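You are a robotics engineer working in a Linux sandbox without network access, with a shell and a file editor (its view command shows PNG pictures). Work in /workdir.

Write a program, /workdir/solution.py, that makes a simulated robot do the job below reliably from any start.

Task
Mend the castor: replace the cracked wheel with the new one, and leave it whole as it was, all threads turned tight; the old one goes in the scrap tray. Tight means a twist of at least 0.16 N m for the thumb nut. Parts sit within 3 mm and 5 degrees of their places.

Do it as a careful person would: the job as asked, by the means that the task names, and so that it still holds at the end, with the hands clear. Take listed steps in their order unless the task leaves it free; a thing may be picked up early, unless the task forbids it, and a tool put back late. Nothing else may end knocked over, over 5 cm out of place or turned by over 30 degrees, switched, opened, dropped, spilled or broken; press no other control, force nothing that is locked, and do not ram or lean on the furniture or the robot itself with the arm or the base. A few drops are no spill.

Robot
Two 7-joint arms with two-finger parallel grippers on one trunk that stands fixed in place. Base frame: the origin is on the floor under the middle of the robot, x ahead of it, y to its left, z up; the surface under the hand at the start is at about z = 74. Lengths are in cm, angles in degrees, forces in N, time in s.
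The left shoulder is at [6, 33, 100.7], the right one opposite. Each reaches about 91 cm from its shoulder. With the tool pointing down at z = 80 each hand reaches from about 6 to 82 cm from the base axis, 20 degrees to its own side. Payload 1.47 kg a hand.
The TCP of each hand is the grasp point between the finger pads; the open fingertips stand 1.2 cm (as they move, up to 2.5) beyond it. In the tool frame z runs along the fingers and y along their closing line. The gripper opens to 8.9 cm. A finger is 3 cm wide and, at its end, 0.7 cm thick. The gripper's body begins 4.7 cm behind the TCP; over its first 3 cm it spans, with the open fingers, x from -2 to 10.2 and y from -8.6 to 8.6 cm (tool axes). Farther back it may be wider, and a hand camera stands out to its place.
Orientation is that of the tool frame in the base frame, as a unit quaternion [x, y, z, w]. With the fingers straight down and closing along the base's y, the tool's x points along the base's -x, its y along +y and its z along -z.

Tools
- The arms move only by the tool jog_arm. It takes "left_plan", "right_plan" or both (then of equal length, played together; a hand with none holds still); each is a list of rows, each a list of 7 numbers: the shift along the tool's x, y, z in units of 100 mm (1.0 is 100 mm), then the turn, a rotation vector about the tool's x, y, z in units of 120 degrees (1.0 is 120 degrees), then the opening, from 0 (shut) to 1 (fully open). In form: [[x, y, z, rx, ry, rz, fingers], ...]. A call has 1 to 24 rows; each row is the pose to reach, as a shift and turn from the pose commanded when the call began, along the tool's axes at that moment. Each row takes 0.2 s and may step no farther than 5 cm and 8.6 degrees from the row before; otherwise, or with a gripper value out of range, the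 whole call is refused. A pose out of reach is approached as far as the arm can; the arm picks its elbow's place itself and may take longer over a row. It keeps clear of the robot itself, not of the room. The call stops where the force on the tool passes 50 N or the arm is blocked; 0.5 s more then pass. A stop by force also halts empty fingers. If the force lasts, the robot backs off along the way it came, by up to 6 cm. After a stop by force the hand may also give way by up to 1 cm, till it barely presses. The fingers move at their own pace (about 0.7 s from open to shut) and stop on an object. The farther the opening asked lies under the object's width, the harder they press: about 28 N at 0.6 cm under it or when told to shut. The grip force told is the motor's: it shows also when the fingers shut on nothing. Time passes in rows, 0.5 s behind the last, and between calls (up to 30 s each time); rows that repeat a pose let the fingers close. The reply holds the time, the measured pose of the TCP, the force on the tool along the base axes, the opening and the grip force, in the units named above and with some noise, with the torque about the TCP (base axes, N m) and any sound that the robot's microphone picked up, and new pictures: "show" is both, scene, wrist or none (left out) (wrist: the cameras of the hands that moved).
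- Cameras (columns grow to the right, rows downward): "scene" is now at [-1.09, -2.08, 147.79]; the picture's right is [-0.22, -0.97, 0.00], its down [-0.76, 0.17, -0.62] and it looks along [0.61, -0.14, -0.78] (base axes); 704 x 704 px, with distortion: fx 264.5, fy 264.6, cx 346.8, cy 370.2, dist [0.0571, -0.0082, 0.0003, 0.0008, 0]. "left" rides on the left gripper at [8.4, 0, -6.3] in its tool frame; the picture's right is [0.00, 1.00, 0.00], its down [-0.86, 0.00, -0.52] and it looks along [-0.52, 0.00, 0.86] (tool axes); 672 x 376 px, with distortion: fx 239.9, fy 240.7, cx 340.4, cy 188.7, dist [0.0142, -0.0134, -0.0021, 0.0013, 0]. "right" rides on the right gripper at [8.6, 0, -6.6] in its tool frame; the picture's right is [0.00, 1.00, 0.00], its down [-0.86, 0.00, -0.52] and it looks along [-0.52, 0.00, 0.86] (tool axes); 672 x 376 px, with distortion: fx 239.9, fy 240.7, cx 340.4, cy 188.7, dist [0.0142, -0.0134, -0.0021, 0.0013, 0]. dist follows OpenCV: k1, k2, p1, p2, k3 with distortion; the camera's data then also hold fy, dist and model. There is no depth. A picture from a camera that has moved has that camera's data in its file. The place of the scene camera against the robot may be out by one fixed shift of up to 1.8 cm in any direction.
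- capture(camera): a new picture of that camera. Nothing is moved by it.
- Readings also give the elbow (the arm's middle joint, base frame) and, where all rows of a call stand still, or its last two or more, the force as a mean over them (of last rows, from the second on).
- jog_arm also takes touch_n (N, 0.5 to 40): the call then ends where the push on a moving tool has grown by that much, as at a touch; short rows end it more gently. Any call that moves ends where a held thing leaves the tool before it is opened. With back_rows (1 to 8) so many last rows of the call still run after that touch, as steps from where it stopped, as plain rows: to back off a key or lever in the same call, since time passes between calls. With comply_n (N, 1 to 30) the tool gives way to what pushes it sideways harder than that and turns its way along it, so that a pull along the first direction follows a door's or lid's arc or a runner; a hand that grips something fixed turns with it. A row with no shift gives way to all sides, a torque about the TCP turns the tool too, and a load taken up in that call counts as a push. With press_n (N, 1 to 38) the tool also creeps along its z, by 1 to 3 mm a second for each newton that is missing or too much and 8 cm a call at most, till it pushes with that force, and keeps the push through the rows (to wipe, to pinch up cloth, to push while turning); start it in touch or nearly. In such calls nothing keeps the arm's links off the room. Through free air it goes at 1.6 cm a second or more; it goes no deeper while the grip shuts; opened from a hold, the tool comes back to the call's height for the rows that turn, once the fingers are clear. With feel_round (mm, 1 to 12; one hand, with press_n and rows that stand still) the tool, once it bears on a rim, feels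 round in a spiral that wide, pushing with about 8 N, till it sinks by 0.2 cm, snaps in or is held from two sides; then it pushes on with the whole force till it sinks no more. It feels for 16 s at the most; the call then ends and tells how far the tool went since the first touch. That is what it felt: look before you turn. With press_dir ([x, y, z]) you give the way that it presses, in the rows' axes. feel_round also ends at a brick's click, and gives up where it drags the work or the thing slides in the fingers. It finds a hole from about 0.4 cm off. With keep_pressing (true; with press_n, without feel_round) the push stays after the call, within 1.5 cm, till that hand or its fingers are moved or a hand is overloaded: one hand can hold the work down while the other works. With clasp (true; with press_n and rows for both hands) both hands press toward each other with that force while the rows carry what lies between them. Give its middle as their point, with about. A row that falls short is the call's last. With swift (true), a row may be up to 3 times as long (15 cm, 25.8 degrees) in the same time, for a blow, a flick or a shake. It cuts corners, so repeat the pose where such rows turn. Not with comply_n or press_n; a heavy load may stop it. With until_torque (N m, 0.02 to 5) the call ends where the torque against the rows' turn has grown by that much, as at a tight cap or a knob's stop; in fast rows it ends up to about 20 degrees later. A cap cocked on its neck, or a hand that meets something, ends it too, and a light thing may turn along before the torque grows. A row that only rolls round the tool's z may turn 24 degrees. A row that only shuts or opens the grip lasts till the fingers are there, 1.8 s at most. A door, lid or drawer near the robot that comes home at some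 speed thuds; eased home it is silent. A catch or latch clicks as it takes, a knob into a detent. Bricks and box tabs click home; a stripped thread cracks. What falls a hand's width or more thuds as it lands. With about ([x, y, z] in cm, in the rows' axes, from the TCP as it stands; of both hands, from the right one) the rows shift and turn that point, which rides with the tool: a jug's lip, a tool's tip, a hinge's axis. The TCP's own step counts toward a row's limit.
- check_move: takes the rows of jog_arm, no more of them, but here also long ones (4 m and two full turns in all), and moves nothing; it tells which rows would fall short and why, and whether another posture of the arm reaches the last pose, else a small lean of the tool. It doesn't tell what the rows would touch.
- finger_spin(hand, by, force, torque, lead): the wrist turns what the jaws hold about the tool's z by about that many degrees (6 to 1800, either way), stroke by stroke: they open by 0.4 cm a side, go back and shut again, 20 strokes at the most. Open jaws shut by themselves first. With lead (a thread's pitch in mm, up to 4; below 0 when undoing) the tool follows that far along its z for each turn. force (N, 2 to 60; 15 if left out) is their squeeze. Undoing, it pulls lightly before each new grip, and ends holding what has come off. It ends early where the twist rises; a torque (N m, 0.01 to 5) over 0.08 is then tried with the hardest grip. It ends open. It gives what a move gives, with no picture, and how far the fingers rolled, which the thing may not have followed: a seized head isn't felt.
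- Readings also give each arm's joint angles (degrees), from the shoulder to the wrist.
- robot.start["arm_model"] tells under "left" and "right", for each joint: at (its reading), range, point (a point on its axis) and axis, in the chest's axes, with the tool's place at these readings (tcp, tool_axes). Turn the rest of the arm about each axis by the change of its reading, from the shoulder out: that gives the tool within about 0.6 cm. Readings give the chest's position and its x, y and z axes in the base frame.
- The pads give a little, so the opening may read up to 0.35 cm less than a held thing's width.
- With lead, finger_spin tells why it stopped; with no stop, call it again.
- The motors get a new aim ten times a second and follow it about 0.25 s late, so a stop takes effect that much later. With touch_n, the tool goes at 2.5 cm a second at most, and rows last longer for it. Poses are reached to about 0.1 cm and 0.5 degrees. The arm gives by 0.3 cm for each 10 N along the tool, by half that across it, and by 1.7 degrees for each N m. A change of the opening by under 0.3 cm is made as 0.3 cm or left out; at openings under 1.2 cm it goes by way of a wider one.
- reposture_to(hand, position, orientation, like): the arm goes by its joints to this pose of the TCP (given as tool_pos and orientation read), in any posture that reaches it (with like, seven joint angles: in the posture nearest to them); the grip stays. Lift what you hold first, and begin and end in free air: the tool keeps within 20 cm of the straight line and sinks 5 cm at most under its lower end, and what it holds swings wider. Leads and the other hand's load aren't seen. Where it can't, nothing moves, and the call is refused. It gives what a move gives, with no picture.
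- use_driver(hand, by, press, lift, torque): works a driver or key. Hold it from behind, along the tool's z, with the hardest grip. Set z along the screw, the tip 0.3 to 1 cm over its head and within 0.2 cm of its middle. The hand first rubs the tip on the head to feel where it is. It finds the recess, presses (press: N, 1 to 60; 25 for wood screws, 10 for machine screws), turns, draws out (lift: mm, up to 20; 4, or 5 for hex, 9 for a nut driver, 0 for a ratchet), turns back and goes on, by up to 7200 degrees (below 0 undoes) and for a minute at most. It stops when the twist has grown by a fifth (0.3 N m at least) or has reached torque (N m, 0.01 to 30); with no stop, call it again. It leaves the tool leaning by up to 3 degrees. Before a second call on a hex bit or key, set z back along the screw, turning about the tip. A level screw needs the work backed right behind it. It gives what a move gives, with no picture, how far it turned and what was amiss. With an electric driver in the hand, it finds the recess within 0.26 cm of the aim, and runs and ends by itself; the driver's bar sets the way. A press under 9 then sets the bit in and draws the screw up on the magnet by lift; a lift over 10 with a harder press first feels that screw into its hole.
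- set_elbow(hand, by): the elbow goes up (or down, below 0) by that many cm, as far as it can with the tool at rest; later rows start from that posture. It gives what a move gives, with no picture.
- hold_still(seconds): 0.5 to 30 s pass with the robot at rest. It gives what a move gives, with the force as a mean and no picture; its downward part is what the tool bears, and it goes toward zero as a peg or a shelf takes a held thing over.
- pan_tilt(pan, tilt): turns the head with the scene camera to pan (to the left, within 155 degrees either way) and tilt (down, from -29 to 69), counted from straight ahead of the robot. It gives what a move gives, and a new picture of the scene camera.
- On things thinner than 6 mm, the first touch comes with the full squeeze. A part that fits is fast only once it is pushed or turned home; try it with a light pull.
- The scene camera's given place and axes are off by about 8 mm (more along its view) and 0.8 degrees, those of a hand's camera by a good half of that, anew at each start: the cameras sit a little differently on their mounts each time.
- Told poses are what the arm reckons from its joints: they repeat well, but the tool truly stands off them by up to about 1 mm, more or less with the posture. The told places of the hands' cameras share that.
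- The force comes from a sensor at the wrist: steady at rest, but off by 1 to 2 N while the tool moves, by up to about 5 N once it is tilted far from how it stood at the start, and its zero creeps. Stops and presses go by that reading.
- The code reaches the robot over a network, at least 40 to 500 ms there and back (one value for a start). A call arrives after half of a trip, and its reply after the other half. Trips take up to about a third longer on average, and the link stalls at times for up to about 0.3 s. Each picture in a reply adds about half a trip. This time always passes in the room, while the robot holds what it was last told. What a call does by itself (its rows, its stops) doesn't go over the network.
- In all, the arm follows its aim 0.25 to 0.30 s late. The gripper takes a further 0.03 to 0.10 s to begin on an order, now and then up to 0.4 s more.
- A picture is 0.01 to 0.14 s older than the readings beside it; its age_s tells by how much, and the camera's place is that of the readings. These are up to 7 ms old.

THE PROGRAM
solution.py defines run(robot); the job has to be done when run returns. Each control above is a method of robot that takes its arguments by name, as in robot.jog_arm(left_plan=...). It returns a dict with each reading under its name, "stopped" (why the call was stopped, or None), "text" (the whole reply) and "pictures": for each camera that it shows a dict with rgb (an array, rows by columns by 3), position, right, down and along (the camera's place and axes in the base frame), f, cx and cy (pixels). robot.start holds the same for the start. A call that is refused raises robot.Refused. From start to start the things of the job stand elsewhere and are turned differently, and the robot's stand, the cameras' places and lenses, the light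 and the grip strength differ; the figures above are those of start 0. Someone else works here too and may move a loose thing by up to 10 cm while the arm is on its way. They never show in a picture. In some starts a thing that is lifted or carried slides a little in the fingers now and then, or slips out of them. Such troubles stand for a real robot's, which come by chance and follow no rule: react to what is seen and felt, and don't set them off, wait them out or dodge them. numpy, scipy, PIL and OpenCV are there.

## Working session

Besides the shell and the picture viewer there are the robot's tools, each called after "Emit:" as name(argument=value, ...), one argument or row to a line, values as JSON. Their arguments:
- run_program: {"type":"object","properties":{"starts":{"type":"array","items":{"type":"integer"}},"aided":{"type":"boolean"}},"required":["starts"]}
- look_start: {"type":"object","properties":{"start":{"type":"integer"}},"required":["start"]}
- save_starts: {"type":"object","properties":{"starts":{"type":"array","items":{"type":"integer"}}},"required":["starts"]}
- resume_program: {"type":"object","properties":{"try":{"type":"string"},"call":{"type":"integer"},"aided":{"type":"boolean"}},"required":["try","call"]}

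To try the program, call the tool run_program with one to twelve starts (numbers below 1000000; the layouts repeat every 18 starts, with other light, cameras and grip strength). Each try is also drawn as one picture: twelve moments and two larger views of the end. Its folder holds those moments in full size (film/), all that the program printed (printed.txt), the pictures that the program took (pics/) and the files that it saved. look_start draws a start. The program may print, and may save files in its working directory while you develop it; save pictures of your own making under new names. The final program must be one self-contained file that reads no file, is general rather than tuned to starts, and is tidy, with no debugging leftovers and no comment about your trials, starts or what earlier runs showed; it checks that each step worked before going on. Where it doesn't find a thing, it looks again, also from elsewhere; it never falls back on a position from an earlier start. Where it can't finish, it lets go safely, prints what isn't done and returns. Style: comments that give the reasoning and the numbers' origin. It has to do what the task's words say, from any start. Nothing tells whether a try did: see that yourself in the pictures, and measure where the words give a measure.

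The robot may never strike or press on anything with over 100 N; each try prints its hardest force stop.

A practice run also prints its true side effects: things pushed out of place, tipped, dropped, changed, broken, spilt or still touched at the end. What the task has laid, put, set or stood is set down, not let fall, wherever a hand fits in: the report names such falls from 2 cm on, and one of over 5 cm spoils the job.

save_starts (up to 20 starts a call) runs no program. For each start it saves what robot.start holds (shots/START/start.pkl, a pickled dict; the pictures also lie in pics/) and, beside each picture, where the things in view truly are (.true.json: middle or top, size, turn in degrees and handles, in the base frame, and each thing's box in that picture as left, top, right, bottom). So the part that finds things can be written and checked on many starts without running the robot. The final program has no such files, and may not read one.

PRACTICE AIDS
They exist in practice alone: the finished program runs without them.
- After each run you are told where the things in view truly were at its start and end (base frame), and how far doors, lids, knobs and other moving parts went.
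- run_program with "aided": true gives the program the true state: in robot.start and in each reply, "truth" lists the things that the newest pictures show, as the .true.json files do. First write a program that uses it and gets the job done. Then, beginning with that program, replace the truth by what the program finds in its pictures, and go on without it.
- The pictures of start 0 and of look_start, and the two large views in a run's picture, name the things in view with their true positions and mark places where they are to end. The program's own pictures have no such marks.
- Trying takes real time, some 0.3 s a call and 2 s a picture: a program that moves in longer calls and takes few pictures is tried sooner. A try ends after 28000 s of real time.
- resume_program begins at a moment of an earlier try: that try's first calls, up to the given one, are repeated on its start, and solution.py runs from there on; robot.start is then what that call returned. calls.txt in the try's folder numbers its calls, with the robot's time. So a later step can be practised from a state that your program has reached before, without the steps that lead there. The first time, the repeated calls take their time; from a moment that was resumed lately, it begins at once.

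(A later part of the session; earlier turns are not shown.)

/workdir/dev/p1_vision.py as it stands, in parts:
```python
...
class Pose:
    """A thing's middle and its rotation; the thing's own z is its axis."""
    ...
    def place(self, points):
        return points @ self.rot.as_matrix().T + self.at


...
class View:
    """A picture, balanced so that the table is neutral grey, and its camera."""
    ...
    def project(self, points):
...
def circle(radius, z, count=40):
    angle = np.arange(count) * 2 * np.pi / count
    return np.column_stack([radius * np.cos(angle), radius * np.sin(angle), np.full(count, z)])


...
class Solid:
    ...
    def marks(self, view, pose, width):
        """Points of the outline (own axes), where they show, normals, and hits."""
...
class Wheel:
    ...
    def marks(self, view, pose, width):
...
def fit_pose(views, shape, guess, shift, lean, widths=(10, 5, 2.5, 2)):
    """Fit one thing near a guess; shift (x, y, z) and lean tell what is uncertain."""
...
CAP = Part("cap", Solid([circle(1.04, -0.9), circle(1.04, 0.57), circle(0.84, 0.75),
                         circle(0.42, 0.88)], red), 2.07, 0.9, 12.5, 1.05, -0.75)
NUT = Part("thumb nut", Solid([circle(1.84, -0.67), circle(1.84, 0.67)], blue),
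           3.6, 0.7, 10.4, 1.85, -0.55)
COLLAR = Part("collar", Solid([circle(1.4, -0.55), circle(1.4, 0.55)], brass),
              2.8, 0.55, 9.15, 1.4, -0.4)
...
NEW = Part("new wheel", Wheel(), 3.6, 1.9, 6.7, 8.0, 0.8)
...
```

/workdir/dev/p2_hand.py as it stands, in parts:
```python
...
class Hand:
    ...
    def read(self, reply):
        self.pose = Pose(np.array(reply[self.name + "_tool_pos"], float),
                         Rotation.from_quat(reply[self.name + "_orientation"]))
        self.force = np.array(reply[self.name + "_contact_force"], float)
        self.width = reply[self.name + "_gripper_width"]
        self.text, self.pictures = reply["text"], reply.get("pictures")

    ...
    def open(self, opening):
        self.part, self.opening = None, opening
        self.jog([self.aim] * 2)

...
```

Emit:
run_program(
  starts=[1,3],
  aided=true,
)

```text
start 1: the program ran to its end; ended at 276 s after 59 calls; force stops 0; side effects: none; picture: runs/012_start1/film.png
truly, at the start (base frame, cm): new wheel middle [67.7, 34.4, 75.9], turned -79.0 degrees; brass collar middle [66.0, 10.0, 83.1], turned -90.0 degrees; thumb nut middle [66.0, 10.0, 84.4], turned -90.0 degrees; axle cap middle [66.0, 10.0, 86.5], turned -90.0 degrees; cracked wheel middle [66.0, 10.0, 80.7], turned -90.0 degrees; scrap tray top [65.9, -26.3, 74.4], turned -100.0 degrees
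truly, at the end (base frame, cm): new wheel middle [67.7, 34.4, 75.9], turned -79.0 degrees; thumb nut middle [42.0, 22.0, 74.7], turned 98.0 degrees; axle cap middle [48.0, 17.9, 74.9], turned -89.0 degrees; cracked wheel middle [66.0, 10.0, 80.7], turned -90.0 degrees; scrap tray top [65.9, -26.3, 74.4], turned -100.0 degrees; leaflet middle [89.7, -0.4, 87.3], turned -89.0 degrees
Not done: the left hand didn't get to [66. 10. 93.]
snags: ["59 t=276.4 SNAG in take_off: the left hand didn't get to [66. 10. 93.]"] cpu 3

start 3: the program ran to its end; ended at 445 s after 137 calls; force stops 0; side effects: none; picture: runs/012_start3/film.png
truly, at the start (base frame, cm): new wheel middle [60.1, 16.4, 75.9], turned -167.0 degrees; brass collar middle [61.0, -5.0, 83.1], turned -90.0 degrees; thumb nut middle [61.0, -5.0, 84.4], turned -90.0 degrees; axle cap middle [61.0, -5.0, 86.5], turned -90.0 degrees; cracked wheel middle [61.0, -5.0, 80.7], turned -90.0 degrees; scrap tray top [47.9, -34.2, 74.4], turned -115.0 degrees; scrap tray middle [47.9, -34.2, 75.5], turned -115.0 degrees
truly, at the end (base frame, cm): new wheel middle [61.0, -5.0, 80.7], turned 146.0 degrees; brass collar middle [40.5, -6.5, 74.5], turned -77.0 degrees; thumb nut middle [36.9, -17.0, 74.7], turned -88.0 degrees; axle cap middle [43.0, -13.0, 74.9], turned -88.0 degrees; cracked wheel middle [47.9, -34.2, 76.3], turned -118.0 degrees; scrap tray top [47.9, -34.2, 74.4], turned -115.0 degrees; leaflet middle [85.9, -8.8, 87.3], turned -79.0 degrees; scrap tray middle [47.9, -34.2, 75.5], turned -115.0 degrees
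Not done: the new wheel isn't seated
snags: ["137 t=444.8 SNAG in put_on: the new wheel isn't seated"] cpu 6
```

```bash
cd /workdir; cut -c1-260 runs/012_start1/log.txt | grep -v '^      T'
```

```text
> raise_elbows()
  1 2.9 jog_arm l  p[31.92, 48.04, 105.98] F[0.2, 0.5, 0.2] w8.88 g0.0 J[34, -54, -40, 131, -31, 94, -105] 
  2 5.0 reposture_to l  p[31.92, 47.99, 106.02] F[0.1, -0.2, 0.3] w8.88 g0.0 J[-27, -35, -2, 133, -1, 82, -139] 
  3 8.5 jog_arm r  p[32.04, -47.9, 105.98] F[-0.1, -0.1, 0.1] w8.88 g0.0 J[11, -41, -28, 132, -18, 86, -120] 
  4 10.8 reposture_to r  p[32.01, -47.98, 106.0] F[0.0, 0.3, -0.1] w8.88 g0.1 J[-27, -35, -2, 133, -1, 82, -139] 
> survey()
  5 12.2 pan_tilt None 
< spot_wheel = ([64.8, 10.4, 80.7], 0.54)
> measure_castor()
  6 15.9 jog_arm l  p[62.43, 11.58, 92.98] F[-0.2, 0.9, 0.6] w8.88 g0.0 J[3, 29, 22, 86, -12, 67, -133] 
  7 17.0 jog_arm l  p[62.27, 11.54, 92.9] F[0.2, 0.1, 0.1] w8.88 g0.0 J[3, 29, 22, 86, -12, 67, -133] 
  8 17.9 jog_arm l {'show': 'wrist'} p[62.27, 11.54, 92.9] F[0.1, -0.1, 0.4] w8.88 g0.0 J[4, 29, 22, 86, -12, 67, -133] 
< spot_wheel = ([65.3, 10.4, 80.7], 0.85)
  9 19.6 jog_arm l  p[65.41, 10.41, 88.58] F[-0.1, 0.1, 0.2] w8.88 g0.0 J[6, 38, 21, 79, -14, 65, -132] 
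  10 20.4 jog_arm l {'show': 'wrist'} p[65.39, 10.41, 88.59] F[0.0, -0.3, 0.2] w8.88 g0.0 J[6, 38, 21, 79, -14, 65, -132] 
  11 23.4 jog_arm l  p[65.37, 10.41, 88.49] F[0.3, 0.0, 0.1] w8.88 g0.1 J[13, 37, 11, 79, -7, 64, -76] 
  12 24.3 jog_arm l {'show': 'wrist'} p[65.37, 10.41, 88.49] F[0.1, 0.1, 0.0] w8.88 g0.1 J[13, 37, 11, 79, -7, 64, -76] 
  13 27.2 jog_arm l  p[65.36, 10.36, 88.51] F[-0.1, 0.0, 0.1] w8.88 g0.0 J[20, 37, 1, 79, 0, 64, -20] 
  14 28.1 jog_arm l {'show': 'wrist'} p[65.36, 10.36, 88.52] F[-0.3, -0.2, 0.3] w8.88 g0.2 J[20, 37, 1, 79, 0, 64, -20] 
  15 32.0 jog_arm l  p[65.29, 10.42, 88.53] F[-0.3, 0.0, 0.2] w8.88 g0.1 J[5, 39, 23, 79, -16, 66, -132] 
> calibrate(left, (_, _, _, _), ((_, Pose([65.3, 10.4, 80.7],tilt 0.0)), (_, Pose([65.3, 10.4, 84.4],tilt 0.0)), (_, Pose([65.3, 10.4, 86.5],tilt 0.0))), 0.30)
< fit = ([-0.67, -3.81, -10.75, -0.28, 0.74, 0.0, 0.77, -0.39, -0.02], 0.74)
< calibrate = [0.77, -0.39, -0.02]
CAL left [-0.67, -3.81, -10.75, -0.28, 0.74, 0.0] table 74.00 axle [66.07, 10.01, 80.68]
> feel_cap()
  16 33.8 jog_arm l  p[66.0, 10.06, 91.47] F[0.1, -0.4, 0.2] w8.88 g0.0 J[6, 39, 23, 73, -15, 71, -132] 
  17 35.5 jog_arm l  p[65.98, 10.05, 91.42] F[0.1, -0.1, -0.2] w0.0 g22.7 J[6, 39, 23, 73, -15, 71, -132] 
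  18 38.4 jog_arm l {'touch_n': 3.0} p[66.08, 10.01, 90.12] F[0.2, 0.2, 0.1] w0.0 g23.0 J[6, 40, 23, 74, -15, 69, -132] 
  19 40.1 jog_arm l {'touch_n': 3.0} p[66.05, 10.03, 89.87] F[-0.1, 0.1, 0.2] w0.0 g21.9 J[6, 40, 23, 74, -15, 69, -132] ["stopped in row 5 (left hand): the force on the tool changed by as much as was asked; the commanded pose now lies on the row's line, as fa
  20 41.2 jog_arm l  p[66.06, 10.01, 91.42] F[-0.4, 0.0, -0.1] w0.0 g22.4 J[6, 39, 23, 73, -15, 71, -132] 
< feel_cap = 87.39
> calibrate(left, (_, _, _, _), ((_, Pose([66.07, 10.01, 80.69],tilt 0.0)), (_, Pose([66.07, 10.01, 84.39],tilt 0.0)), (_, Pose([66.07, 10.01, 86.49],tilt 0.0))), 0.00)
< fit = ([-0.67, -3.81, -10.76, -0.28, 0.74, 0.01, -0.0, -0.0, 0.0], 0.74)
< calibrate = [-0.0, -0.0, 0.0]
CAL left [-0.67, -3.81, -10.76, -0.28, 0.74, 0.01] table 73.99 axle [66.07, 10.01, 80.68]
> set_aside(cap)
> free_spot(cap, [48.07, 18.01, 80.68], (left))
  21 41.2 capture scene ['taken']
< free_spot = [48.07, 18.01, 73.99]
> take_off(cap)
  22 43.2 jog_arm l  p[66.06, 9.98, 92.8] F[-0.1, 0.1, 0.1] w3.89 g0.0 J[6, 39, 23, 71, -15, 73, -132] 
> reach_for(left, cap, Pose([66.07, 10.01, 86.49],tilt 0.0))
  23 44.5 jog_arm l  p[66.12, 10.03, 90.92] F[0.2, -0.2, 0.2] w3.89 g0.1 J[6, 40, 23, 73, -15, 70, -132] 
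  24 47.3 jog_arm l {'touch_n': 3.0} p[66.09, 10.04, 88.28] F[0.0, 0.0, 0.1] w3.89 g0.0 J[5, 41, 23, 76, -16, 67, -132] 
  25 49.0 jog_arm l  p[66.08, 10.03, 88.3] F[0.3, -0.3, 0.0] w2.07 g28.2 J[5, 41, 23, 76, -16, 67, -132] 
> draw_off(left, cap)
  26 51.9 jog_arm l {'touch_n': 20} p[66.09, 10.03, 90.2] F[-0.1, 0.4, 0.1] w2.07 g27.8 J[5, 40, 23, 74, -16, 69, -132] ['heard: pop']
> put_down(left, [48.07, 18.01, 73.99])
  27 53.6 jog_arm l  p[66.08, 9.99, 92.7] F[-0.1, 0.2, 0.4] w2.07 g28.0 J[6, 39, 23, 71, -15, 73, -132] 
  28 56.0 jog_arm l  p[48.12, 17.94, 92.84] F[0.0, 0.2, 0.1] w2.07 g27.6 J[-8, -2, 27, 126, 1, 56, -141] 
  29 57.9 jog_arm l  p[48.09, 17.97, 80.66] F[-0.1, 0.0, -0.1] w2.07 g27.4 J[-6, 12, 25, 133, -9, 36, -133] 
> lower(left, [48.07, 18.01, 74.89])
> check_hold(left)
  30 58.8 jog_arm l {'show': 'wrist'} p[48.1, 17.97, 80.69] F[0.2, 0.3, 0.2] w2.07 g27.9 J[-6, 12, 25, 133, -9, 36, -133] 
< fit = ([-0.09, 0.05, 0.13, -0.12], 0.86)
< check_hold = True
HOLD 30 cap ok=True in hand [-0.06, 0.02, 1.92] est Pose([48.15, 18.01, 78.77],tilt 0.3) err [0.15, 0.01, -0.13] true tilt 0
  31 60.1 jog_arm l  p[48.07, 17.98, 80.67] F[-0.2, 0.3, 0.0] w2.07 g27.8 J[-6, 12, 25, 133, -8, 37, -134] 
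  32 62.4 jog_arm l {'touch_n': 4} p[48.04, 17.95, 77.66] F[-0.1, 0.5, 0.2] w2.07 g27.9 J[-5, 17, 24, 133, -12, 32, -131] 
  33 64.6 jog_arm l {'touch_n': 3} p[48.08, 17.94, 76.68] F[0.1, 0.1, 0.1] w2.07 g27.8 J[-4, 18, 23, 133, -14, 31, -130] ["stopped in row 8 (left hand): the force on the tool changed by as much as was asked; the commanded pose now lies on the row's line, as fa
> let_go(left)
  34 66.0 jog_arm l  p[48.08, 17.94, 76.67] F[0.0, 0.1, 0.1] w3.85 g0.0 J[-4, 18, 23, 133, -14, 31, -130] 
  35 67.1 jog_arm l  p[48.0, 18.01, 80.73] F[0.1, -0.4, 0.5] w3.85 g0.0 J[-6, 12, 26, 133, -9, 37, -134] 
> set_aside(thumb nut)
> free_spot(thumb nut, [48.07, 18.01, 80.68], (left))
  36 67.1 capture scene ['taken']
< free_spot = [42.07, 22.01, 73.99]
> take_off(thumb nut)
  37 68.9 jog_arm l  p[47.95, 17.98, 92.78] F[0.1, 0.2, -0.1] w5.44 g0.0 J[-8, -2, 27, 126, 1, 56, -141] 
  38 71.4 jog_arm l  p[66.11, 10.24, 92.91] F[0.3, 0.4, 0.5] w5.44 g0.1 J[5, 39, 25, 72, -16, 73, -132] 
  39 73.2 jog_arm l  p[66.11, 10.11, 92.8] F[0.3, 0.1, 0.0] w5.44 g0.0 J[5, 39, 25, 72, -16, 73, -132] 
> reach_for(left, thumb nut, Pose([66.07, 10.01, 84.39],tilt 0.0))
  40 74.7 jog_arm l  p[66.04, 10.07, 88.49] F[0.1, -0.3, -0.3] w5.44 g0.0 J[4, 41, 24, 76, -17, 67, -131] 
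  41 77.2 jog_arm l {'touch_n': 3.0} p[66.09, 10.08, 86.29] F[0.0, -0.1, 0.4] w5.44 g0.0 J[4, 42, 24, 78, -18, 64, -130] 
> unscrew(left)
  42 145.5 finger_spin l {'by': -1800, 'force': 20, 'lead': np.float64(-1.5)} p[65.98, 10.0, 86.69] F[0.2, 0.5, -0.1] w5.33 g0.0 J[38, 42, -25, 78, 19, 64, 160] ['fingers rolled: -1030.0', 'strokes: 6']
  43 207.5 finger_spin l {'by': -720, 'force': 20, 'lead': np.float64(-1.5)} p[66.06, 9.96, 87.01] F[0.0, 0.0, 0.1] w5.22 g0.1 J[37, 41, -24, 78, 17, 64, 161] ['fingers rolled: -720.0', 'strokes: 5']
  44 252.1 finger_spin l {'by': -720, 'force': 20, 'lead': np.float64(-1.5)} p[66.03, 10.0, 87.78] F[0.2, 0.2, -0.2] w3.48 g27.1 J[38, 40, -24, 78, 16, 65, 162] ['fingers rolled: -540.0', 'strokes: 4', 'stopped: it has come off its thread and is still held']
  45 253.4 jog_arm l  p[66.02, 10.0, 87.76] F[0.0, 0.0, -0.1] w3.48 g28.0 J[38, 40, -24, 78, 16, 65, 162] 
> draw_off(left, thumb nut)
  46 255.3 jog_arm l {'touch_n': 10} p[66.01, 9.99, 90.22] F[-0.2, 0.2, -0.2] w3.48 g27.8 J[38, 39, -24, 76, 16, 68, 162] 
> put_down(left, [42.07, 22.01, 73.99])
  47 257.1 jog_arm l  p[66.01, 9.94, 92.68] F[0.1, 0.1, 0.2] w3.48 g28.1 J[37, 38, -24, 73, 15, 71, 162] 
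  48 258.8 jog_arm l  p[65.94, 9.84, 92.75] F[0.6, 1.0, -0.4] w3.48 g28.0 J[61, 79, -102, 68, 84, 104, 175] ['left hand out of reach, approached as far as the arm can: row 5 (row 5: joint 7 at its end (1 is at the shoulder); short by 0.0 cm and 3.0 degrees)']
  49 261.6 jog_arm l  p[42.03, 22.13, 92.92] F[-0.2, 0.3, -0.2] w3.48 g27.4 J[97, 88, -117, 132, 69, 109, 165] 
  50 263.4 jog_arm l  p[42.05, 22.22, 80.65] F[0.0, 0.1, 0.0] w3.48 g27.7 J[102, 96, -100, 140, 87, 101, 166] 
> lower(left, [42.07, 22.01, 74.69])
> check_hold(left)
  51 264.3 jog_arm l {'show': 'wrist'} p[42.06, 22.2, 80.68] F[-0.2, 0.2, 0.1] w3.48 g27.8 J[102, 96, -100, 140, 87, 101, 166] 
< fit = ([-0.13, 0.06, 0.1, -1.64], 0.76)
< check_hold = True
HOLD 51 thumb nut ok=True in hand [-0.08, 0.0, 2.0] est Pose([42.13, 22.23, 78.68],tilt 1.3) err [0.13, 0.03, -0.12] true tilt 1
  52 265.6 jog_arm l  p[42.06, 21.96, 80.66] F[0.1, 0.0, -0.3] w3.48 g28.5 J[101, 95, -100, 139, 86, 102, 166] 
  53 267.9 jog_arm l {'touch_n': 4} p[42.07, 22.01, 77.52] F[-0.2, 0.2, -0.1] w3.48 g28.4 J[102, 96, -94, 140, 90, 99, 166] 
  54 270.0 jog_arm l {'touch_n': 3} p[42.05, 21.99, 76.63] F[0.0, 0.0, 0.3] w3.48 g27.8 J[102, 97, -93, 140, 92, 99, 166] ["stopped in row 7 (left hand): the force on the tool changed by as much as was asked; the commanded pose now lies on the row's line, as f
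> let_go(left)
  55 271.4 jog_arm l  p[42.05, 21.99, 76.63] F[0.1, -0.1, -0.1] w5.4 g0.1 J[102, 97, -93, 140, 92, 99, 166] 
  56 272.5 jog_arm l  p[42.02, 21.96, 80.67] F[0.1, -0.1, 0.1] w5.4 g0.0 J[102, 95, -100, 139, 86, 102, 166] 
> set_aside(collar)
> free_spot(collar, [48.07, 18.01, 80.68], (left))
  57 272.5 capture scene ['taken']
< free_spot = [33.57, 23.01, 73.99]
> take_off(collar)
  58 274.5 jog_arm l  p[42.0, 22.0, 92.8] F[0.0, 0.2, 0.2] w4.59 g0.1 J[96, 87, -117, 131, 69, 110, 165] 
  59 276.4 jog_arm l  p[56.11, 15.02, 92.71] F[0.1, 0.1, 0.3] w4.59 g0.0 J[74, 93, -118, 99, 89, 118, 175] ['left hand out of reach, approached as far as the arm can: row 5 (row 5: joint 7 at its end (1 is at the shoulder); short by 3.5 cm and 0.0 degrees)']
!! 59 t=276.4 SNAG in take_off: the left hand didn't get to [66. 10. 93.]
```

```bash
cd /workdir; cut -c1-230 runs/012_start3/log.txt | grep -v '^      T' | sed -n '28,400p' | grep -v "jog_arm .  p.*\] $"
```

```text
  18 39.4 jog_arm r {'touch_n': 3.0} p[61.09, -5.02, 90.1] F[0.0, 0.0, -0.1] w0.0 g22.4 J[7, 35, 27, 84, -17, 66, -130] 
  19 41.2 jog_arm r {'touch_n': 3.0} p[61.11, -5.02, 89.85] F[-0.1, 0.1, 0.4] w0.0 g22.6 J[7, 35, 27, 84, -17, 65, -130] ["stopped in row 5 (right hand): the force on the tool changed by as much as was asked; the commanded pose no
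< feel_cap = 87.37
> calibrate(right, (_, _, _, _), ((_, Pose([61.05, -5.02, 80.67],tilt 0.0)), (_, Pose([61.05, -5.02, 84.37],tilt 0.0)), (_, Pose([61.05, -5.02, 86.47],tilt 0.0))), 0.00)
< fit = ([0.19, -4.45, -9.38, -0.5, -0.11, 0.28, 0.0, 0.0, 0.0], 0.70)
< calibrate = [0.0, 0.0, 0.0]
CAL right [0.19, -4.45, -9.38, -0.5, -0.11, 0.28] table 73.97 axle [61.05, -5.02, 80.8]
> set_aside(cap)
> free_spot(cap, [43.05, -13.02, 80.8], (right))
  21 42.5 capture scene ['taken']
< free_spot = [43.05, -13.02, 73.97]
> take_off(cap)
> reach_for(right, cap, Pose([61.05, -5.02, 86.47],tilt 0.0))
  24 48.7 jog_arm r {'touch_n': 3.0} p[61.07, -5.06, 88.22] F[0.0, -0.1, -0.1] w3.87 g0.0 J[7, 36, 27, 85, -17, 63, -130] 
> draw_off(right, cap)
  26 53.5 jog_arm r {'touch_n': 20} p[61.05, -5.06, 90.2] F[0.0, 0.0, -0.3] w2.05 g27.8 J[7, 35, 27, 83, -17, 66, -130] ['heard: pop']
> put_down(right, [43.05, -13.02, 73.97])
> lower(right, [43.05, -13.02, 74.87])
> check_hold(right)
  30 60.7 jog_arm r {'show': 'wrist'} p[43.12, -13.14, 80.68] F[0.0, 0.1, -0.2] w2.05 g28.1 J[-3, 8, 31, 138, -7, 35, -135] 
< fit = ([-0.06, -0.03, 0.11, 0.71], 0.76)
< check_hold = True
HOLD 30 cap ok=True in hand [-0.03, 0.0, 1.86] est Pose([43.15, -13.15, 78.82],tilt 0.6) err [0.15, -0.05, -0.18] true tilt 0
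  32 64.5 jog_arm r {'touch_n': 4} p[43.0, -13.06, 77.54] F[0.0, 0.0, -0.1] w2.05 g27.7 J[-2, 13, 29, 139, -14, 29, -130] 
  33 66.6 jog_arm r {'touch_n': 3} p[43.04, -13.05, 76.64] F[-0.1, 0.0, 0.3] w2.05 g28.1 J[-1, 15, 28, 139, -15, 28, -128] ["stopped in row 7 (right hand): the force on the tool changed by as much as was asked; the commanded pose 
> let_go(right)
> set_aside(thumb nut)
> free_spot(thumb nut, [43.05, -13.02, 80.8], (right))
  36 69.2 capture scene ['taken']
< free_spot = [37.05, -17.02, 73.97]
> take_off(thumb nut)
> reach_for(right, thumb nut, Pose([61.05, -5.02, 84.37],tilt 0.0))
  41 78.5 jog_arm r {'touch_n': 3.0} p[61.08, -5.02, 86.28] F[-0.2, 0.1, -0.1] w5.38 g0.0 J[6, 37, 28, 86, -19, 61, -129] 
> unscrew(right)
  42 149.7 finger_spin r {'by': -1800, 'force': 20, 'lead': np.float64(-1.5)} p[61.05, -5.02, 86.54] F[-0.2, -0.3, -0.1] w5.18 g0.0 J[-1, 39, 37, 87, -25, 62, -155] ['fingers rolled: -751.0', 'strokes: 6']
  43 213.0 finger_spin r {'by': -720, 'force': 20, 'lead': np.float64(-1.5)} p[61.01, -5.02, 86.77] F[-0.2, -0.1, -0.2] w5.18 g0.1 J[-1, 40, 38, 86, -26, 63, -155] ['fingers rolled: -720.0', 'strokes: 5']
  44 272.7 finger_spin r {'by': -720, 'force': 20, 'lead': np.float64(-1.5)} p[60.98, -4.95, 87.58] F[-0.4, -0.2, -0.5] w3.49 g27.3 J[0, 40, 38, 84, -26, 65, -155] ['fingers rolled: -720.0', 'strokes: 5', 'stopped: it has come off
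> draw_off(right, thumb nut)
  46 276.2 jog_arm r {'touch_n': 10} p[61.01, -4.99, 90.17] F[-0.2, 0.1, -0.6] w3.49 g27.7 J[-1, 38, 38, 82, -25, 68, -156] 
> put_down(right, [37.05, -17.02, 73.97])
> lower(right, [37.05, -17.02, 74.67])
> check_hold(right)
  50 282.4 jog_arm r {'show': 'wrist'} p[37.15, -17.04, 80.61] F[0.0, -0.2, -0.5] w3.49 g27.1 J[-19, -7, 47, 153, 9, 32, -146] 
< fit = ([-0.16, 0.01, -0.08, -1.96], 0.66)
< check_hold = True
HOLD 50 thumb nut ok=True in hand [-0.13, 0.0, 1.83] est Pose([37.28, -17.08, 78.78],tilt 2.1) err [0.08, 0.02, -0.12] true tilt 1
  52 286.1 jog_arm r {'touch_n': 4} p[36.98, -16.99, 77.29] F[0.0, 0.0, -0.3] w3.49 g27.8 J[-20, 3, 46, 152, -2, 27, -139] 
  53 287.9 jog_arm r {'touch_n': 3} p[36.96, -17.0, 76.54] F[0.0, -0.4, 0.4] w3.49 g27.7 J[-19, 5, 45, 153, -6, 26, -136] ["stopped in row 6 (right hand): the force on the tool changed by as much as was asked; the commanded pose n
> let_go(right)
> set_aside(collar)
> free_spot(collar, [43.05, -13.02, 80.8], (right))
  56 290.5 capture scene ['taken']
< free_spot = [40.55, -6.52, 73.97]
> take_off(collar)
> reach_for(right, collar, Pose([61.05, -5.02, 83.12],tilt 0.0))
  61 301.5 jog_arm r {'touch_n': 3.0} p[61.03, -5.0, 85.16] F[-0.1, 0.0, -0.2] w4.61 g0.1 J[-1, 41, 37, 86, -27, 62, -125] 
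> draw_off(right, collar)
  63 306.4 jog_arm r {'touch_n': 10} p[61.01, -4.96, 90.19] F[0.0, -0.2, -0.7] w2.72 g27.5 J[-1, 38, 39, 83, -24, 68, -126] 
> put_down(right, [40.55, -6.52, 73.97])
> lower(right, [40.55, -6.52, 74.52])
> check_hold(right)
  67 312.2 jog_arm r {'show': 'wrist'} p[40.44, -6.42, 80.57] F[-0.1, -0.1, -0.7] w2.72 g27.7 J[-13, 14, 50, 135, -19, 37, -126] 
< fit = ([-0.01, 0.03, 0.04, -1.16], 0.81)
< check_hold = True
HOLD 67 collar ok=True in hand [-0.04, 0.01, 2.08] est Pose([40.49, -6.41, 78.49],tilt 1.4) err [0.09, -0.01, -0.11] true tilt 0
  69 315.9 jog_arm r {'touch_n': 4} p[40.59, -6.52, 77.44] F[-0.1, -0.1, -0.4] w2.72 g28.5 J[-10, 21, 45, 134, -25, 35, -123] 
  70 318.1 jog_arm r {'touch_n': 3} p[40.63, -6.54, 76.56] F[-0.1, -0.3, 0.0] w2.69 g27.4 J[-8, 22, 44, 134, -27, 34, -122] ["stopped in row 7 (right hand): the force on the tool changed by as much as was asked; the commanded pose
> let_go(right)
> scrap()
> find_tray()
  75 325.5 capture scene ['taken']
< spot_tray = (Pose([47.8, -34.2, 73.97],tilt 0.0), 0.99)
< fit = ([0.04, 0.02, -1.5], 0.86)
> take_off(cracked wheel)
> reach_for(right, cracked wheel, Pose([61.05, -5.02, 80.67],tilt 0.0))
  79 335.4 jog_arm r {'touch_n': 3.0} p[61.08, -4.97, 83.95] F[-0.1, -0.2, -0.1] w5.41 g0.1 J[-3, 44, 41, 87, -31, 61, -122] 
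> draw_off(right, cracked wheel)
  81 341.7 jog_arm r {'touch_n': 10} p[61.09, -5.01, 92.7] F[-0.2, -0.3, -1.9] w3.52 g27.5 J[-4, 38, 43, 80, -26, 72, -125] 
  85 348.2 jog_arm r {'show': 'wrist'} p[47.87, -34.06, 84.17] F[-0.2, -0.2, -2.0] w3.52 g27.5 J[-41, 2, 40, 138, -2, 41, -138] 
< spot_tray = (Pose([48.09, -34.75, 73.97],tilt 0.0), 0.32)
< fit = ([-0.14, 0.57, 4.41], 0.36)
> lower(right, [47.95, -34.18, 76.27])
> check_hold(right)
  86 349.5 jog_arm r {'show': 'wrist'} p[47.87, -34.06, 84.17] F[-0.2, -0.2, -2.0] w3.52 g27.7 J[-41, 2, 40, 138, -2, 41, -138] 
< fit = ([0.03, 0.07, 0.03, -0.05], 0.81)
< check_hold = True
HOLD 86 cracked wheel ok=True in hand [0.04, 0.01, 3.31] est Pose([47.83, -34.03, 80.86],tilt 0.3) err [0.03, -0.03, 0.06] true tilt 0
  88 353.5 jog_arm r {'touch_n': 4} p[47.98, -34.32, 80.38] F[-0.4, -0.4, -1.9] w3.52 g28.1 J[-40, 9, 37, 138, -9, 35, -134] 
  89 355.5 jog_arm r {'touch_n': 3} p[47.99, -34.25, 79.66] F[-0.2, -0.2, -1.8] w3.49 g27.7 J[-39, 10, 37, 139, -10, 34, -133] ["stopped in row 6 (right hand): the force on the tool changed by as much as was asked; the commanded p
> let_go(right)
> put_on(new wheel)
> search(new wheel)
  94 361.6 capture scene ['taken']
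< spot_wheel = ([60.6, 16.4, 75.87], 1.22)
< search = Pose([60.6, 16.4, 75.87],tilt 0.0)
> hand_over_spot(new wheel)
> free_spot(new wheel, [39.05, 0.0, 0.0], (left, right))
  95 361.6 capture scene ['taken']
< free_spot = [38.05, 6.98, 73.97]
< hand_over_spot = [38.05, 6.98, 73.97]
> pick(left, new wheel)
> locate(left, new wheel)
  98 369.6 jog_arm l {'show': 'wrist'} p[60.61, 16.41, 86.51] F[-0.3, -0.2, -0.2] w8.9 g0.1 J[0, 26, 20, 101, -10, 55, -133] 
> sight(new wheel, [60.6, 16.4, 75.87])
< spot_wheel = ([59.6, 15.9, 75.87], 1.80)
< fit = ([0.37, -0.03, -0.0, -0.0, 0.0], 0.71)
< sight = Pose([59.97, 15.87, 75.87],tilt 0.0)
  100 372.4 jog_arm l {'show': 'wrist'} p[59.96, 15.85, 81.85] F[-0.2, -0.2, -0.1] w8.9 g0.0 J[1, 30, 19, 104, -13, 48, -131] 
  102 377.1 jog_arm l {'show': 'wrist'} p[60.02, 15.91, 81.83] F[-0.4, -0.1, -0.2] w8.9 g0.0 J[14, 29, 4, 104, -2, 48, -49] 
> calibrate(left, (_, _, _), ((_, Pose([59.97, 15.87, 75.87],tilt 0.0))), 0.00)
< fit = ([2.5, -3.69, -9.87, -1.19, -7.37, 9.11, 0.2, 0.53, -0.0], 0.79)
< calibrate = [0.2, 0.53, -0.0]
CAL left [2.5, -3.69, -9.87, -1.19, -7.37, 9.11] table 73.97 axle [61.25, -4.49, 80.8]
< locate = Pose([60.18, 16.4, 75.87],tilt 0.0)
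> reach_for(left, new wheel, Pose([60.18, 16.4, 75.87],tilt 0.0))
  105 384.5 jog_arm l {'touch_n': 3.0} p[60.17, 16.37, 79.15] F[-0.4, -0.3, -0.2] w5.41 g0.2 J[0, 33, 20, 104, -15, 45, -130] 
> put_down(left, [38.05, 6.98, 73.97])
> lower(left, [38.05, 6.98, 75.87])
> check_hold(left)
  111 394.0 jog_arm l {'show': 'wrist'} p[37.93, 6.96, 83.26] F[-0.1, -0.2, -2.0] w3.55 g27.6 J[4, 2, 35, 140, -2, 39, -138] 
< fit = ([0.09, 0.11, -0.15, -1.12], 0.62)
< check_hold = True
HOLD 111 new wheel ok=True in hand [0.07, 0.12, 3.14] est Pose([37.87, 7.08, 80.12],tilt 1.2) err [-0.03, 0.08, 0.12] true tilt 0
  113 397.8 jog_arm l {'touch_n': 4} p[38.18, 6.94, 79.75] F[-0.3, -0.3, -2.1] w3.55 g28.2 J[5, 9, 33, 140, -8, 34, -134] 
  114 399.8 jog_arm l {'touch_n': 3} p[38.22, 6.89, 79.13] F[-0.3, -0.2, -2.2] w3.55 g27.1 J[5, 10, 33, 140, -9, 33, -134] ["stopped in row 6 (left hand): the force on the tool changed by as much as was asked; the commanded pose n
> let_go(left)
> put_on(new wheel)
> pick(right, new wheel)
> locate(right, new wheel)
  121 413.8 jog_arm r {'show': 'wrist'} p[38.0, 7.01, 86.54] F[0.1, -0.3, -0.2] w8.9 g0.1 J[-73, -28, 119, 114, 30, 55, -161] 
> sight(new wheel, [38.05, 6.98, 75.87])
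< spot_wheel = ([37.8, 7.23, 75.87], 1.75)
< fit = ([0.38, -0.3, -0.0, 0.0, 0.0], 0.74)
< sight = Pose([38.17, 6.93, 75.87],tilt 0.0)
< locate = Pose([38.17, 6.93, 75.87],tilt 0.0)
> reach_for(right, new wheel, Pose([38.17, 6.93, 75.87],tilt 0.0))
  123 418.2 jog_arm r {'touch_n': 3.0} p[38.17, 6.93, 79.11] F[-0.1, -0.3, -0.2] w5.38 g0.1 J[-80, -36, 127, 116, 39, 47, -167] 
> thread_on(right, new wheel)
> check_hold(right)
  129 427.4 jog_arm r {'show': 'wrist'} p[61.09, -5.03, 92.64] F[-0.2, -0.4, -2.0] w3.58 g28.0 J[-114, -45, 121, 79, 38, 77, -161] 
< fit = ([-0.0, 0.01, -0.03, -0.05], 0.75)
< check_hold = True
HOLD 129 new wheel ok=True in hand [0.01, 0.01, 3.22] est Pose([61.09, -5.02, 89.42],tilt 0.2) err [0.09, -0.02, 0.02] true tilt 0
  131 432.7 jog_arm r {'touch_n': 3.0} p[61.05, -5.04, 91.13] F[0.0, -0.1, -2.0] w3.58 g27.9 J[-114, -46, 122, 81, 39, 75, -161] 
  132 437.1 jog_arm r {'touch_n': 5} p[61.08, -4.96, 84.49] F[0.0, -0.1, -1.9] w3.58 g27.9 J[-114, -50, 125, 85, 43, 68, -164] 
  133 438.8 jog_arm r {'press_n': 8} p[61.08, -4.96, 83.95] F[-4.9, -1.8, 7.8] w3.58 g27.8 J[-114, -51, 125, 85, 44, 67, -164] 
  137 444.8 jog_arm r {'show': 'wrist'} p[61.07, -5.02, 89.93] F[-0.1, -0.2, -0.2] w8.83 g0.0 J[-114, -47, 122, 82, 40, 73, -162] 
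> is_seated(new wheel)
< fit = ([0.08, 0.03, -0.36, 0.0, 0.0], 0.76)
< is_seated = False
!! 137 t=444.8 SNAG in put_on: the new wheel isn't seated
```

```bash
cd /workdir; python3 - <<'E'
import pickle
s=pickle.load(open('shots/0/start.pkl','rb'))
print(s['arm_model']['left'])
E
ls runs/012_start3/pics | tr '\n' ' '; cat dev/v.py
```

```text
{'at': [35.41, -13.02, 2.43, 115.96, 0.55, 77.02, -142.35], 'range': [[-175.0, 175.0], [-116.0, 118.0], [-175.0, 175.0], [-3.0, 181.0], [-175.0, 175.0], [-95.0, 178.0], [-175.0, 175.0]], 'point': [[6.0, 33.0, 0.0], [6.0, 33.0, 0.0], [0.62, 36.82, 28.55], [4.66, 33.68, 29.73], [32.41, 12.17, 29.6], [32.41, 12.17, 29.6], [38.43, 7.52, 19.9]], 'axis': [[0.0, 0.0, -1.0], [0.5795, 0.815, 0.0], [0.1836, -0.1305, -0.9743], [0.6126, 0.7903, 0.0095], [-0.7715, 0.5953, 0.2243], [0.6109, 0.7917, 0.0002], [-0.0005, 0.0001, 1.0]], 'slides': [False, False, False, False, False, False, False], 'tcp': [38.44, 7.52, 4.92], 'tool_axes': [[-1.0, 0.0001, -0.0005], [0.0001, 1.0, -0.0001], [0.0005, -0.0001, -1.0]]}
000_left.json 000_left.png 000_right.json 000_right.png 000_scene.json 000_scene.png 006_scene.json 006_scene.png 010_right.json 010_right.png 012_right.json 012_right.png 015_right.json 015_right.png 017_right.json 017_right.png 026_scene.json 026_scene.png 037_right.json 037_right.png 045_scene.json 045_scene.png 063_right.json 063_right.png 070_scene.json 070_scene.png 082_right.json 082_right.png 091_scene.json 091_scene.png 102_right.json 102_right.png 103_right.json 103_right.png 111_scene.json 111_scene.png 112_scene.json 112_scene.png 115_left.json 115_left.png 117_left.json 117_left.png 119_left.json 119_left.png 129_left.json 129_left.png 140_right.json 140_right.png 149_right.json 149_right.png 157_right.json 157_right.png import pickle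,cv2,numpy as np,sys
run=sys.argv[1]; tags=sys.argv[2:]
ims=[]
for t in tags:
    if t.endswith('.png'): im=cv2.imread(f'{run}/{t}'); im=im[::-1,::-1] if im.shape[0]==376 else cv2.resize(im[150:526,16:688],(672,376))
    else: im=pickle.load(open(f'{run}/{t}.pkl','rb'))[0]['rgb'][::-1,::-1,::-1]
    im=np.ascontiguousarray(im); cv2.putText(im,t,(5,370),0,0.6,(0,255,255),1); ims.append(im)
if len(ims)==1: out=cv2.resize(ims[0],None,fx=2,fy=2,interpolation=cv2.INTER_CUBIC)
else:
    if len(ims)%2: ims.append(ims[0]*0)
    out=np.vstack([np.hstack(ims[i:i+2]) for i in range(0,len(ims),2)])
cv2.imwrite('/tmp/v.png',out)
```

View /workdir/runs/012_start3/film.png

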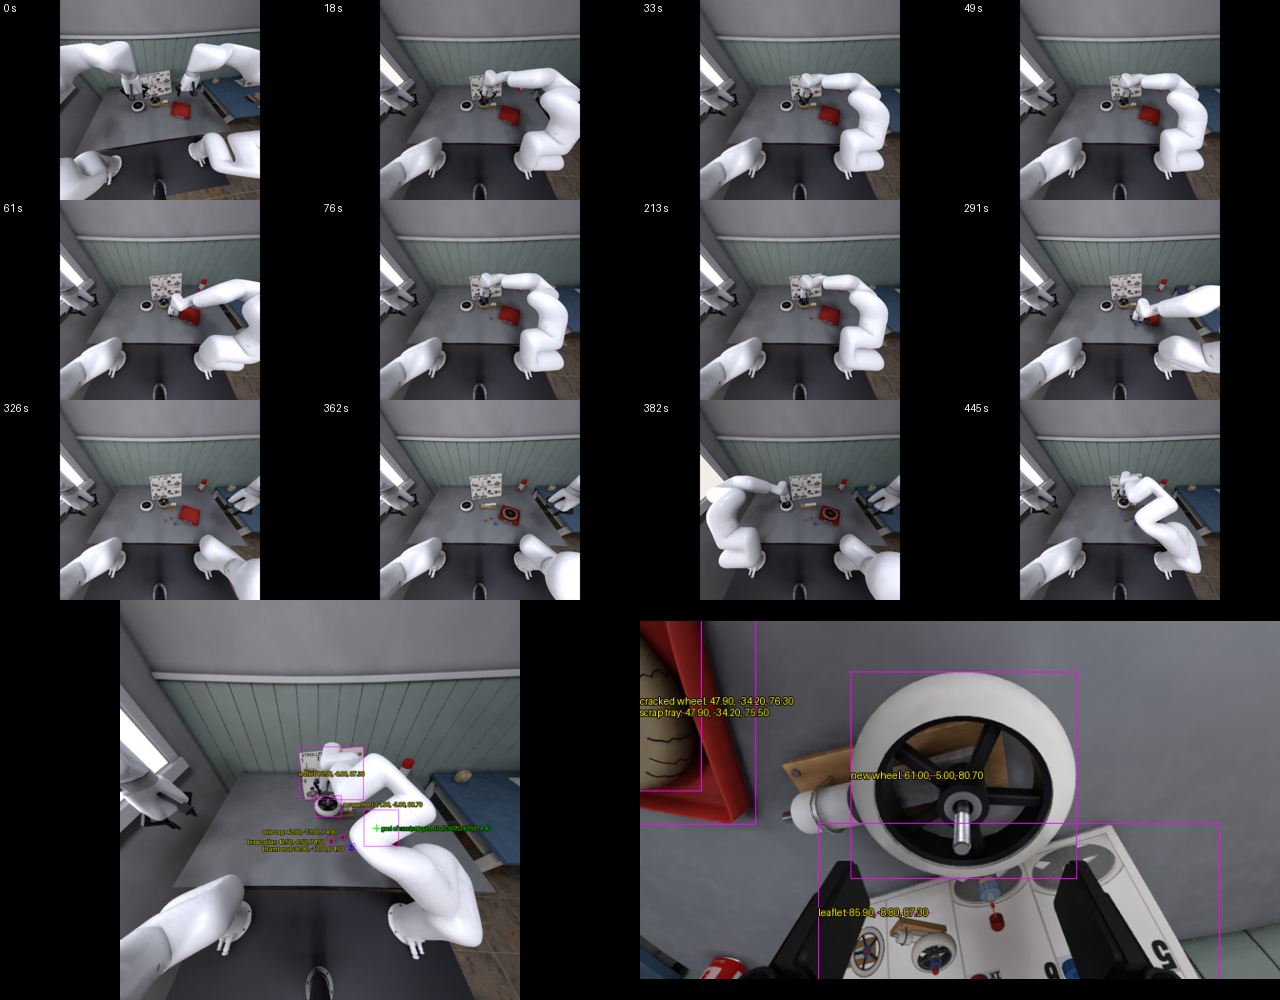

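```bash
cd /workdir; cat runs/012_start3/pics/157_right.json | head -c 900; echo; cat > dev/o.py <<'E'
"""offline helpers: load the pictures of a run by call number"""
import sys, json, glob, pickle, re, os, cv2, numpy as np
exec(open('/workdir/dev/p1_vision.py').read(), globals())
def load(run):
    reads = pickle.load(open(f'{run}/reads.pkl', 'rb'))
    files = [f for f in sorted(glob.glob(f'{run}/pics/*.png')) if not os.path.basename(f).startswith('000')]
    assert len(files) == len(reads), (len(files), len(reads))
    mounts = {}
    for l in open(f'{run}/log.txt'):
        m = re.match(r'CAL (\w+) (\[.*?\])', l)
        if m: mounts[m[1]] = np.array(eval(m[2]))
    out = {}
    for (n, (r, h)), f in zip(sorted(reads.items()), files):
        j = json.load(open(f[:-4] + '.json')); pic = dict(j); pic['rgb'] = cv2.imread(f)[..., ::-1]
        if h in ('left', 'right'):
            v = View(pic, r[h + '_tool_pos'], mounts.get(h, np.array([0, -4., -9.7, 0, 0, 0])))
            v.tool = Pose(np.array(r[h + '_tool_pos']), Rotation.from_quat(r[h + '_orientation']))
        else: v = View(pic)
        v.r, v.file, v.hand = r, f, h
        v.truth = {t['name']: t for t in r.get('truth') or [] if 'centre' in t}
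        out[n] = v
    return out
def draw(v, things, k=3, width=2, crop=True):
    im = cv2.resize(np.clip(v.rgb, 0, 255).astype(np.uint8)[..., ::-1], None, fx=k, fy=k, interpolation=cv2.INTER_CUBIC); allp = []
    for shape, pose in things:
        pts, seen, nor, hit = shape.marks(v, pose, width); px = v.project(pose.place(pts)); allp.append(px)
        for p, s, h in zip(px, seen, hit):
            cv2.circle(im, tuple(int(x) for x in (p + .5) * k), 1, (0, 255, 0), -1)
            if h: cv2.circle(im, tuple(int(x) for x in (s + .5) * k), 1, (255, 0, 255), -1)
    if crop and allp:
        p = np.vstack(allp); lo = np.maximum((p.min(0) - 25) * k, 0).astype(int); hi = ((p.max(0) + 25) * k).astype(int)
        im = im[lo[1]:hi[1], lo[0]:hi[0]]
    return np.ascontiguousarray(im[::-1, ::-1]) if v.hand in ('left', 'right') else im
def sheet(ims, cols=3, size=(440, 330), out='/tmp/v.png'):
    cells = []
    for im in ims:
        tag = None
        if isinstance(im, tuple): im, tag = im
        s = min(size[0] / im.shape[1], size[1] / im.shape[0]); c = np.zeros((size[1], size[0], 3), np.uint8)
        r = cv2.resize(im, None, fx=s, fy=s, interpolation=cv2.INTER_AREA); c[:r.shape[0], :r.shape[1]] = r[:size[1], :size[0]]
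        if tag is not None: cv2.putText(c, str(tag), (4, size[1] - 6), 0, 0.5, (0, 255, 255), 1)
        cells.append(c)
    while len(cells) % cols: cells.append(cells[0] * 0)
    cv2.imwrite(out, np.vstack([np.hstack(cells[i:i + cols]) for i in range(0, len(cells), cols)]))
E
cat > /tmp/a.py <<'E'
exec(open('/workdir/dev/o.py').read())
V=load('runs/012_start3')
ims=[]
for n,part,at in ((137,NEW,[61.05,-5.02,80.67]),(129,NEW,[61.09,-5.02,89.42]),(121,NEW,[38.17,6.93,75.87]),(30,CAP,[43.15,-13.15,78.82]),(50,NUT,[37.28,-17.08,78.78]),(67,COLLAR,[40.49,-6.41,78.49])):
    v=V[n]; p,s=fit_pose([v],part.shape,Pose(np.array(at)),(1,1,1),0.01); print(n,p.at.round(2),s)
    ims.append((draw(v,[(part.shape,p)],k=4),n))
sheet(ims,size=(520,420))
E
python3 /tmp/a.py
```

```text
{"position": [52.5, -3.03, 96.56], "right": [0.2211, 0.9752, 0.0006], "down": [0.834, -0.1894, 0.5181], "along": [0.5054, -0.1141, -0.8553], "f": 239.9, "cx": 340.4, "cy": 188.7, "fy": 240.7, "dist": [0.0142, -0.0134, -0.0021, 0.0013, 0], "model": "radial", "age_s": 0.027}
137 [61.13 -4.99 80.31] 0.75625
129 [61.09 -5.03 89.42] 0.74375
121 [38.18  6.93 75.84] 0.74375
30 [ 43.15 -13.15  78.81] 0.7294117647058823
50 [ 37.17 -17.05  78.89] 0.6590909090909091
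67 [40.42 -6.41 78.54] 0.7676767676767676
```

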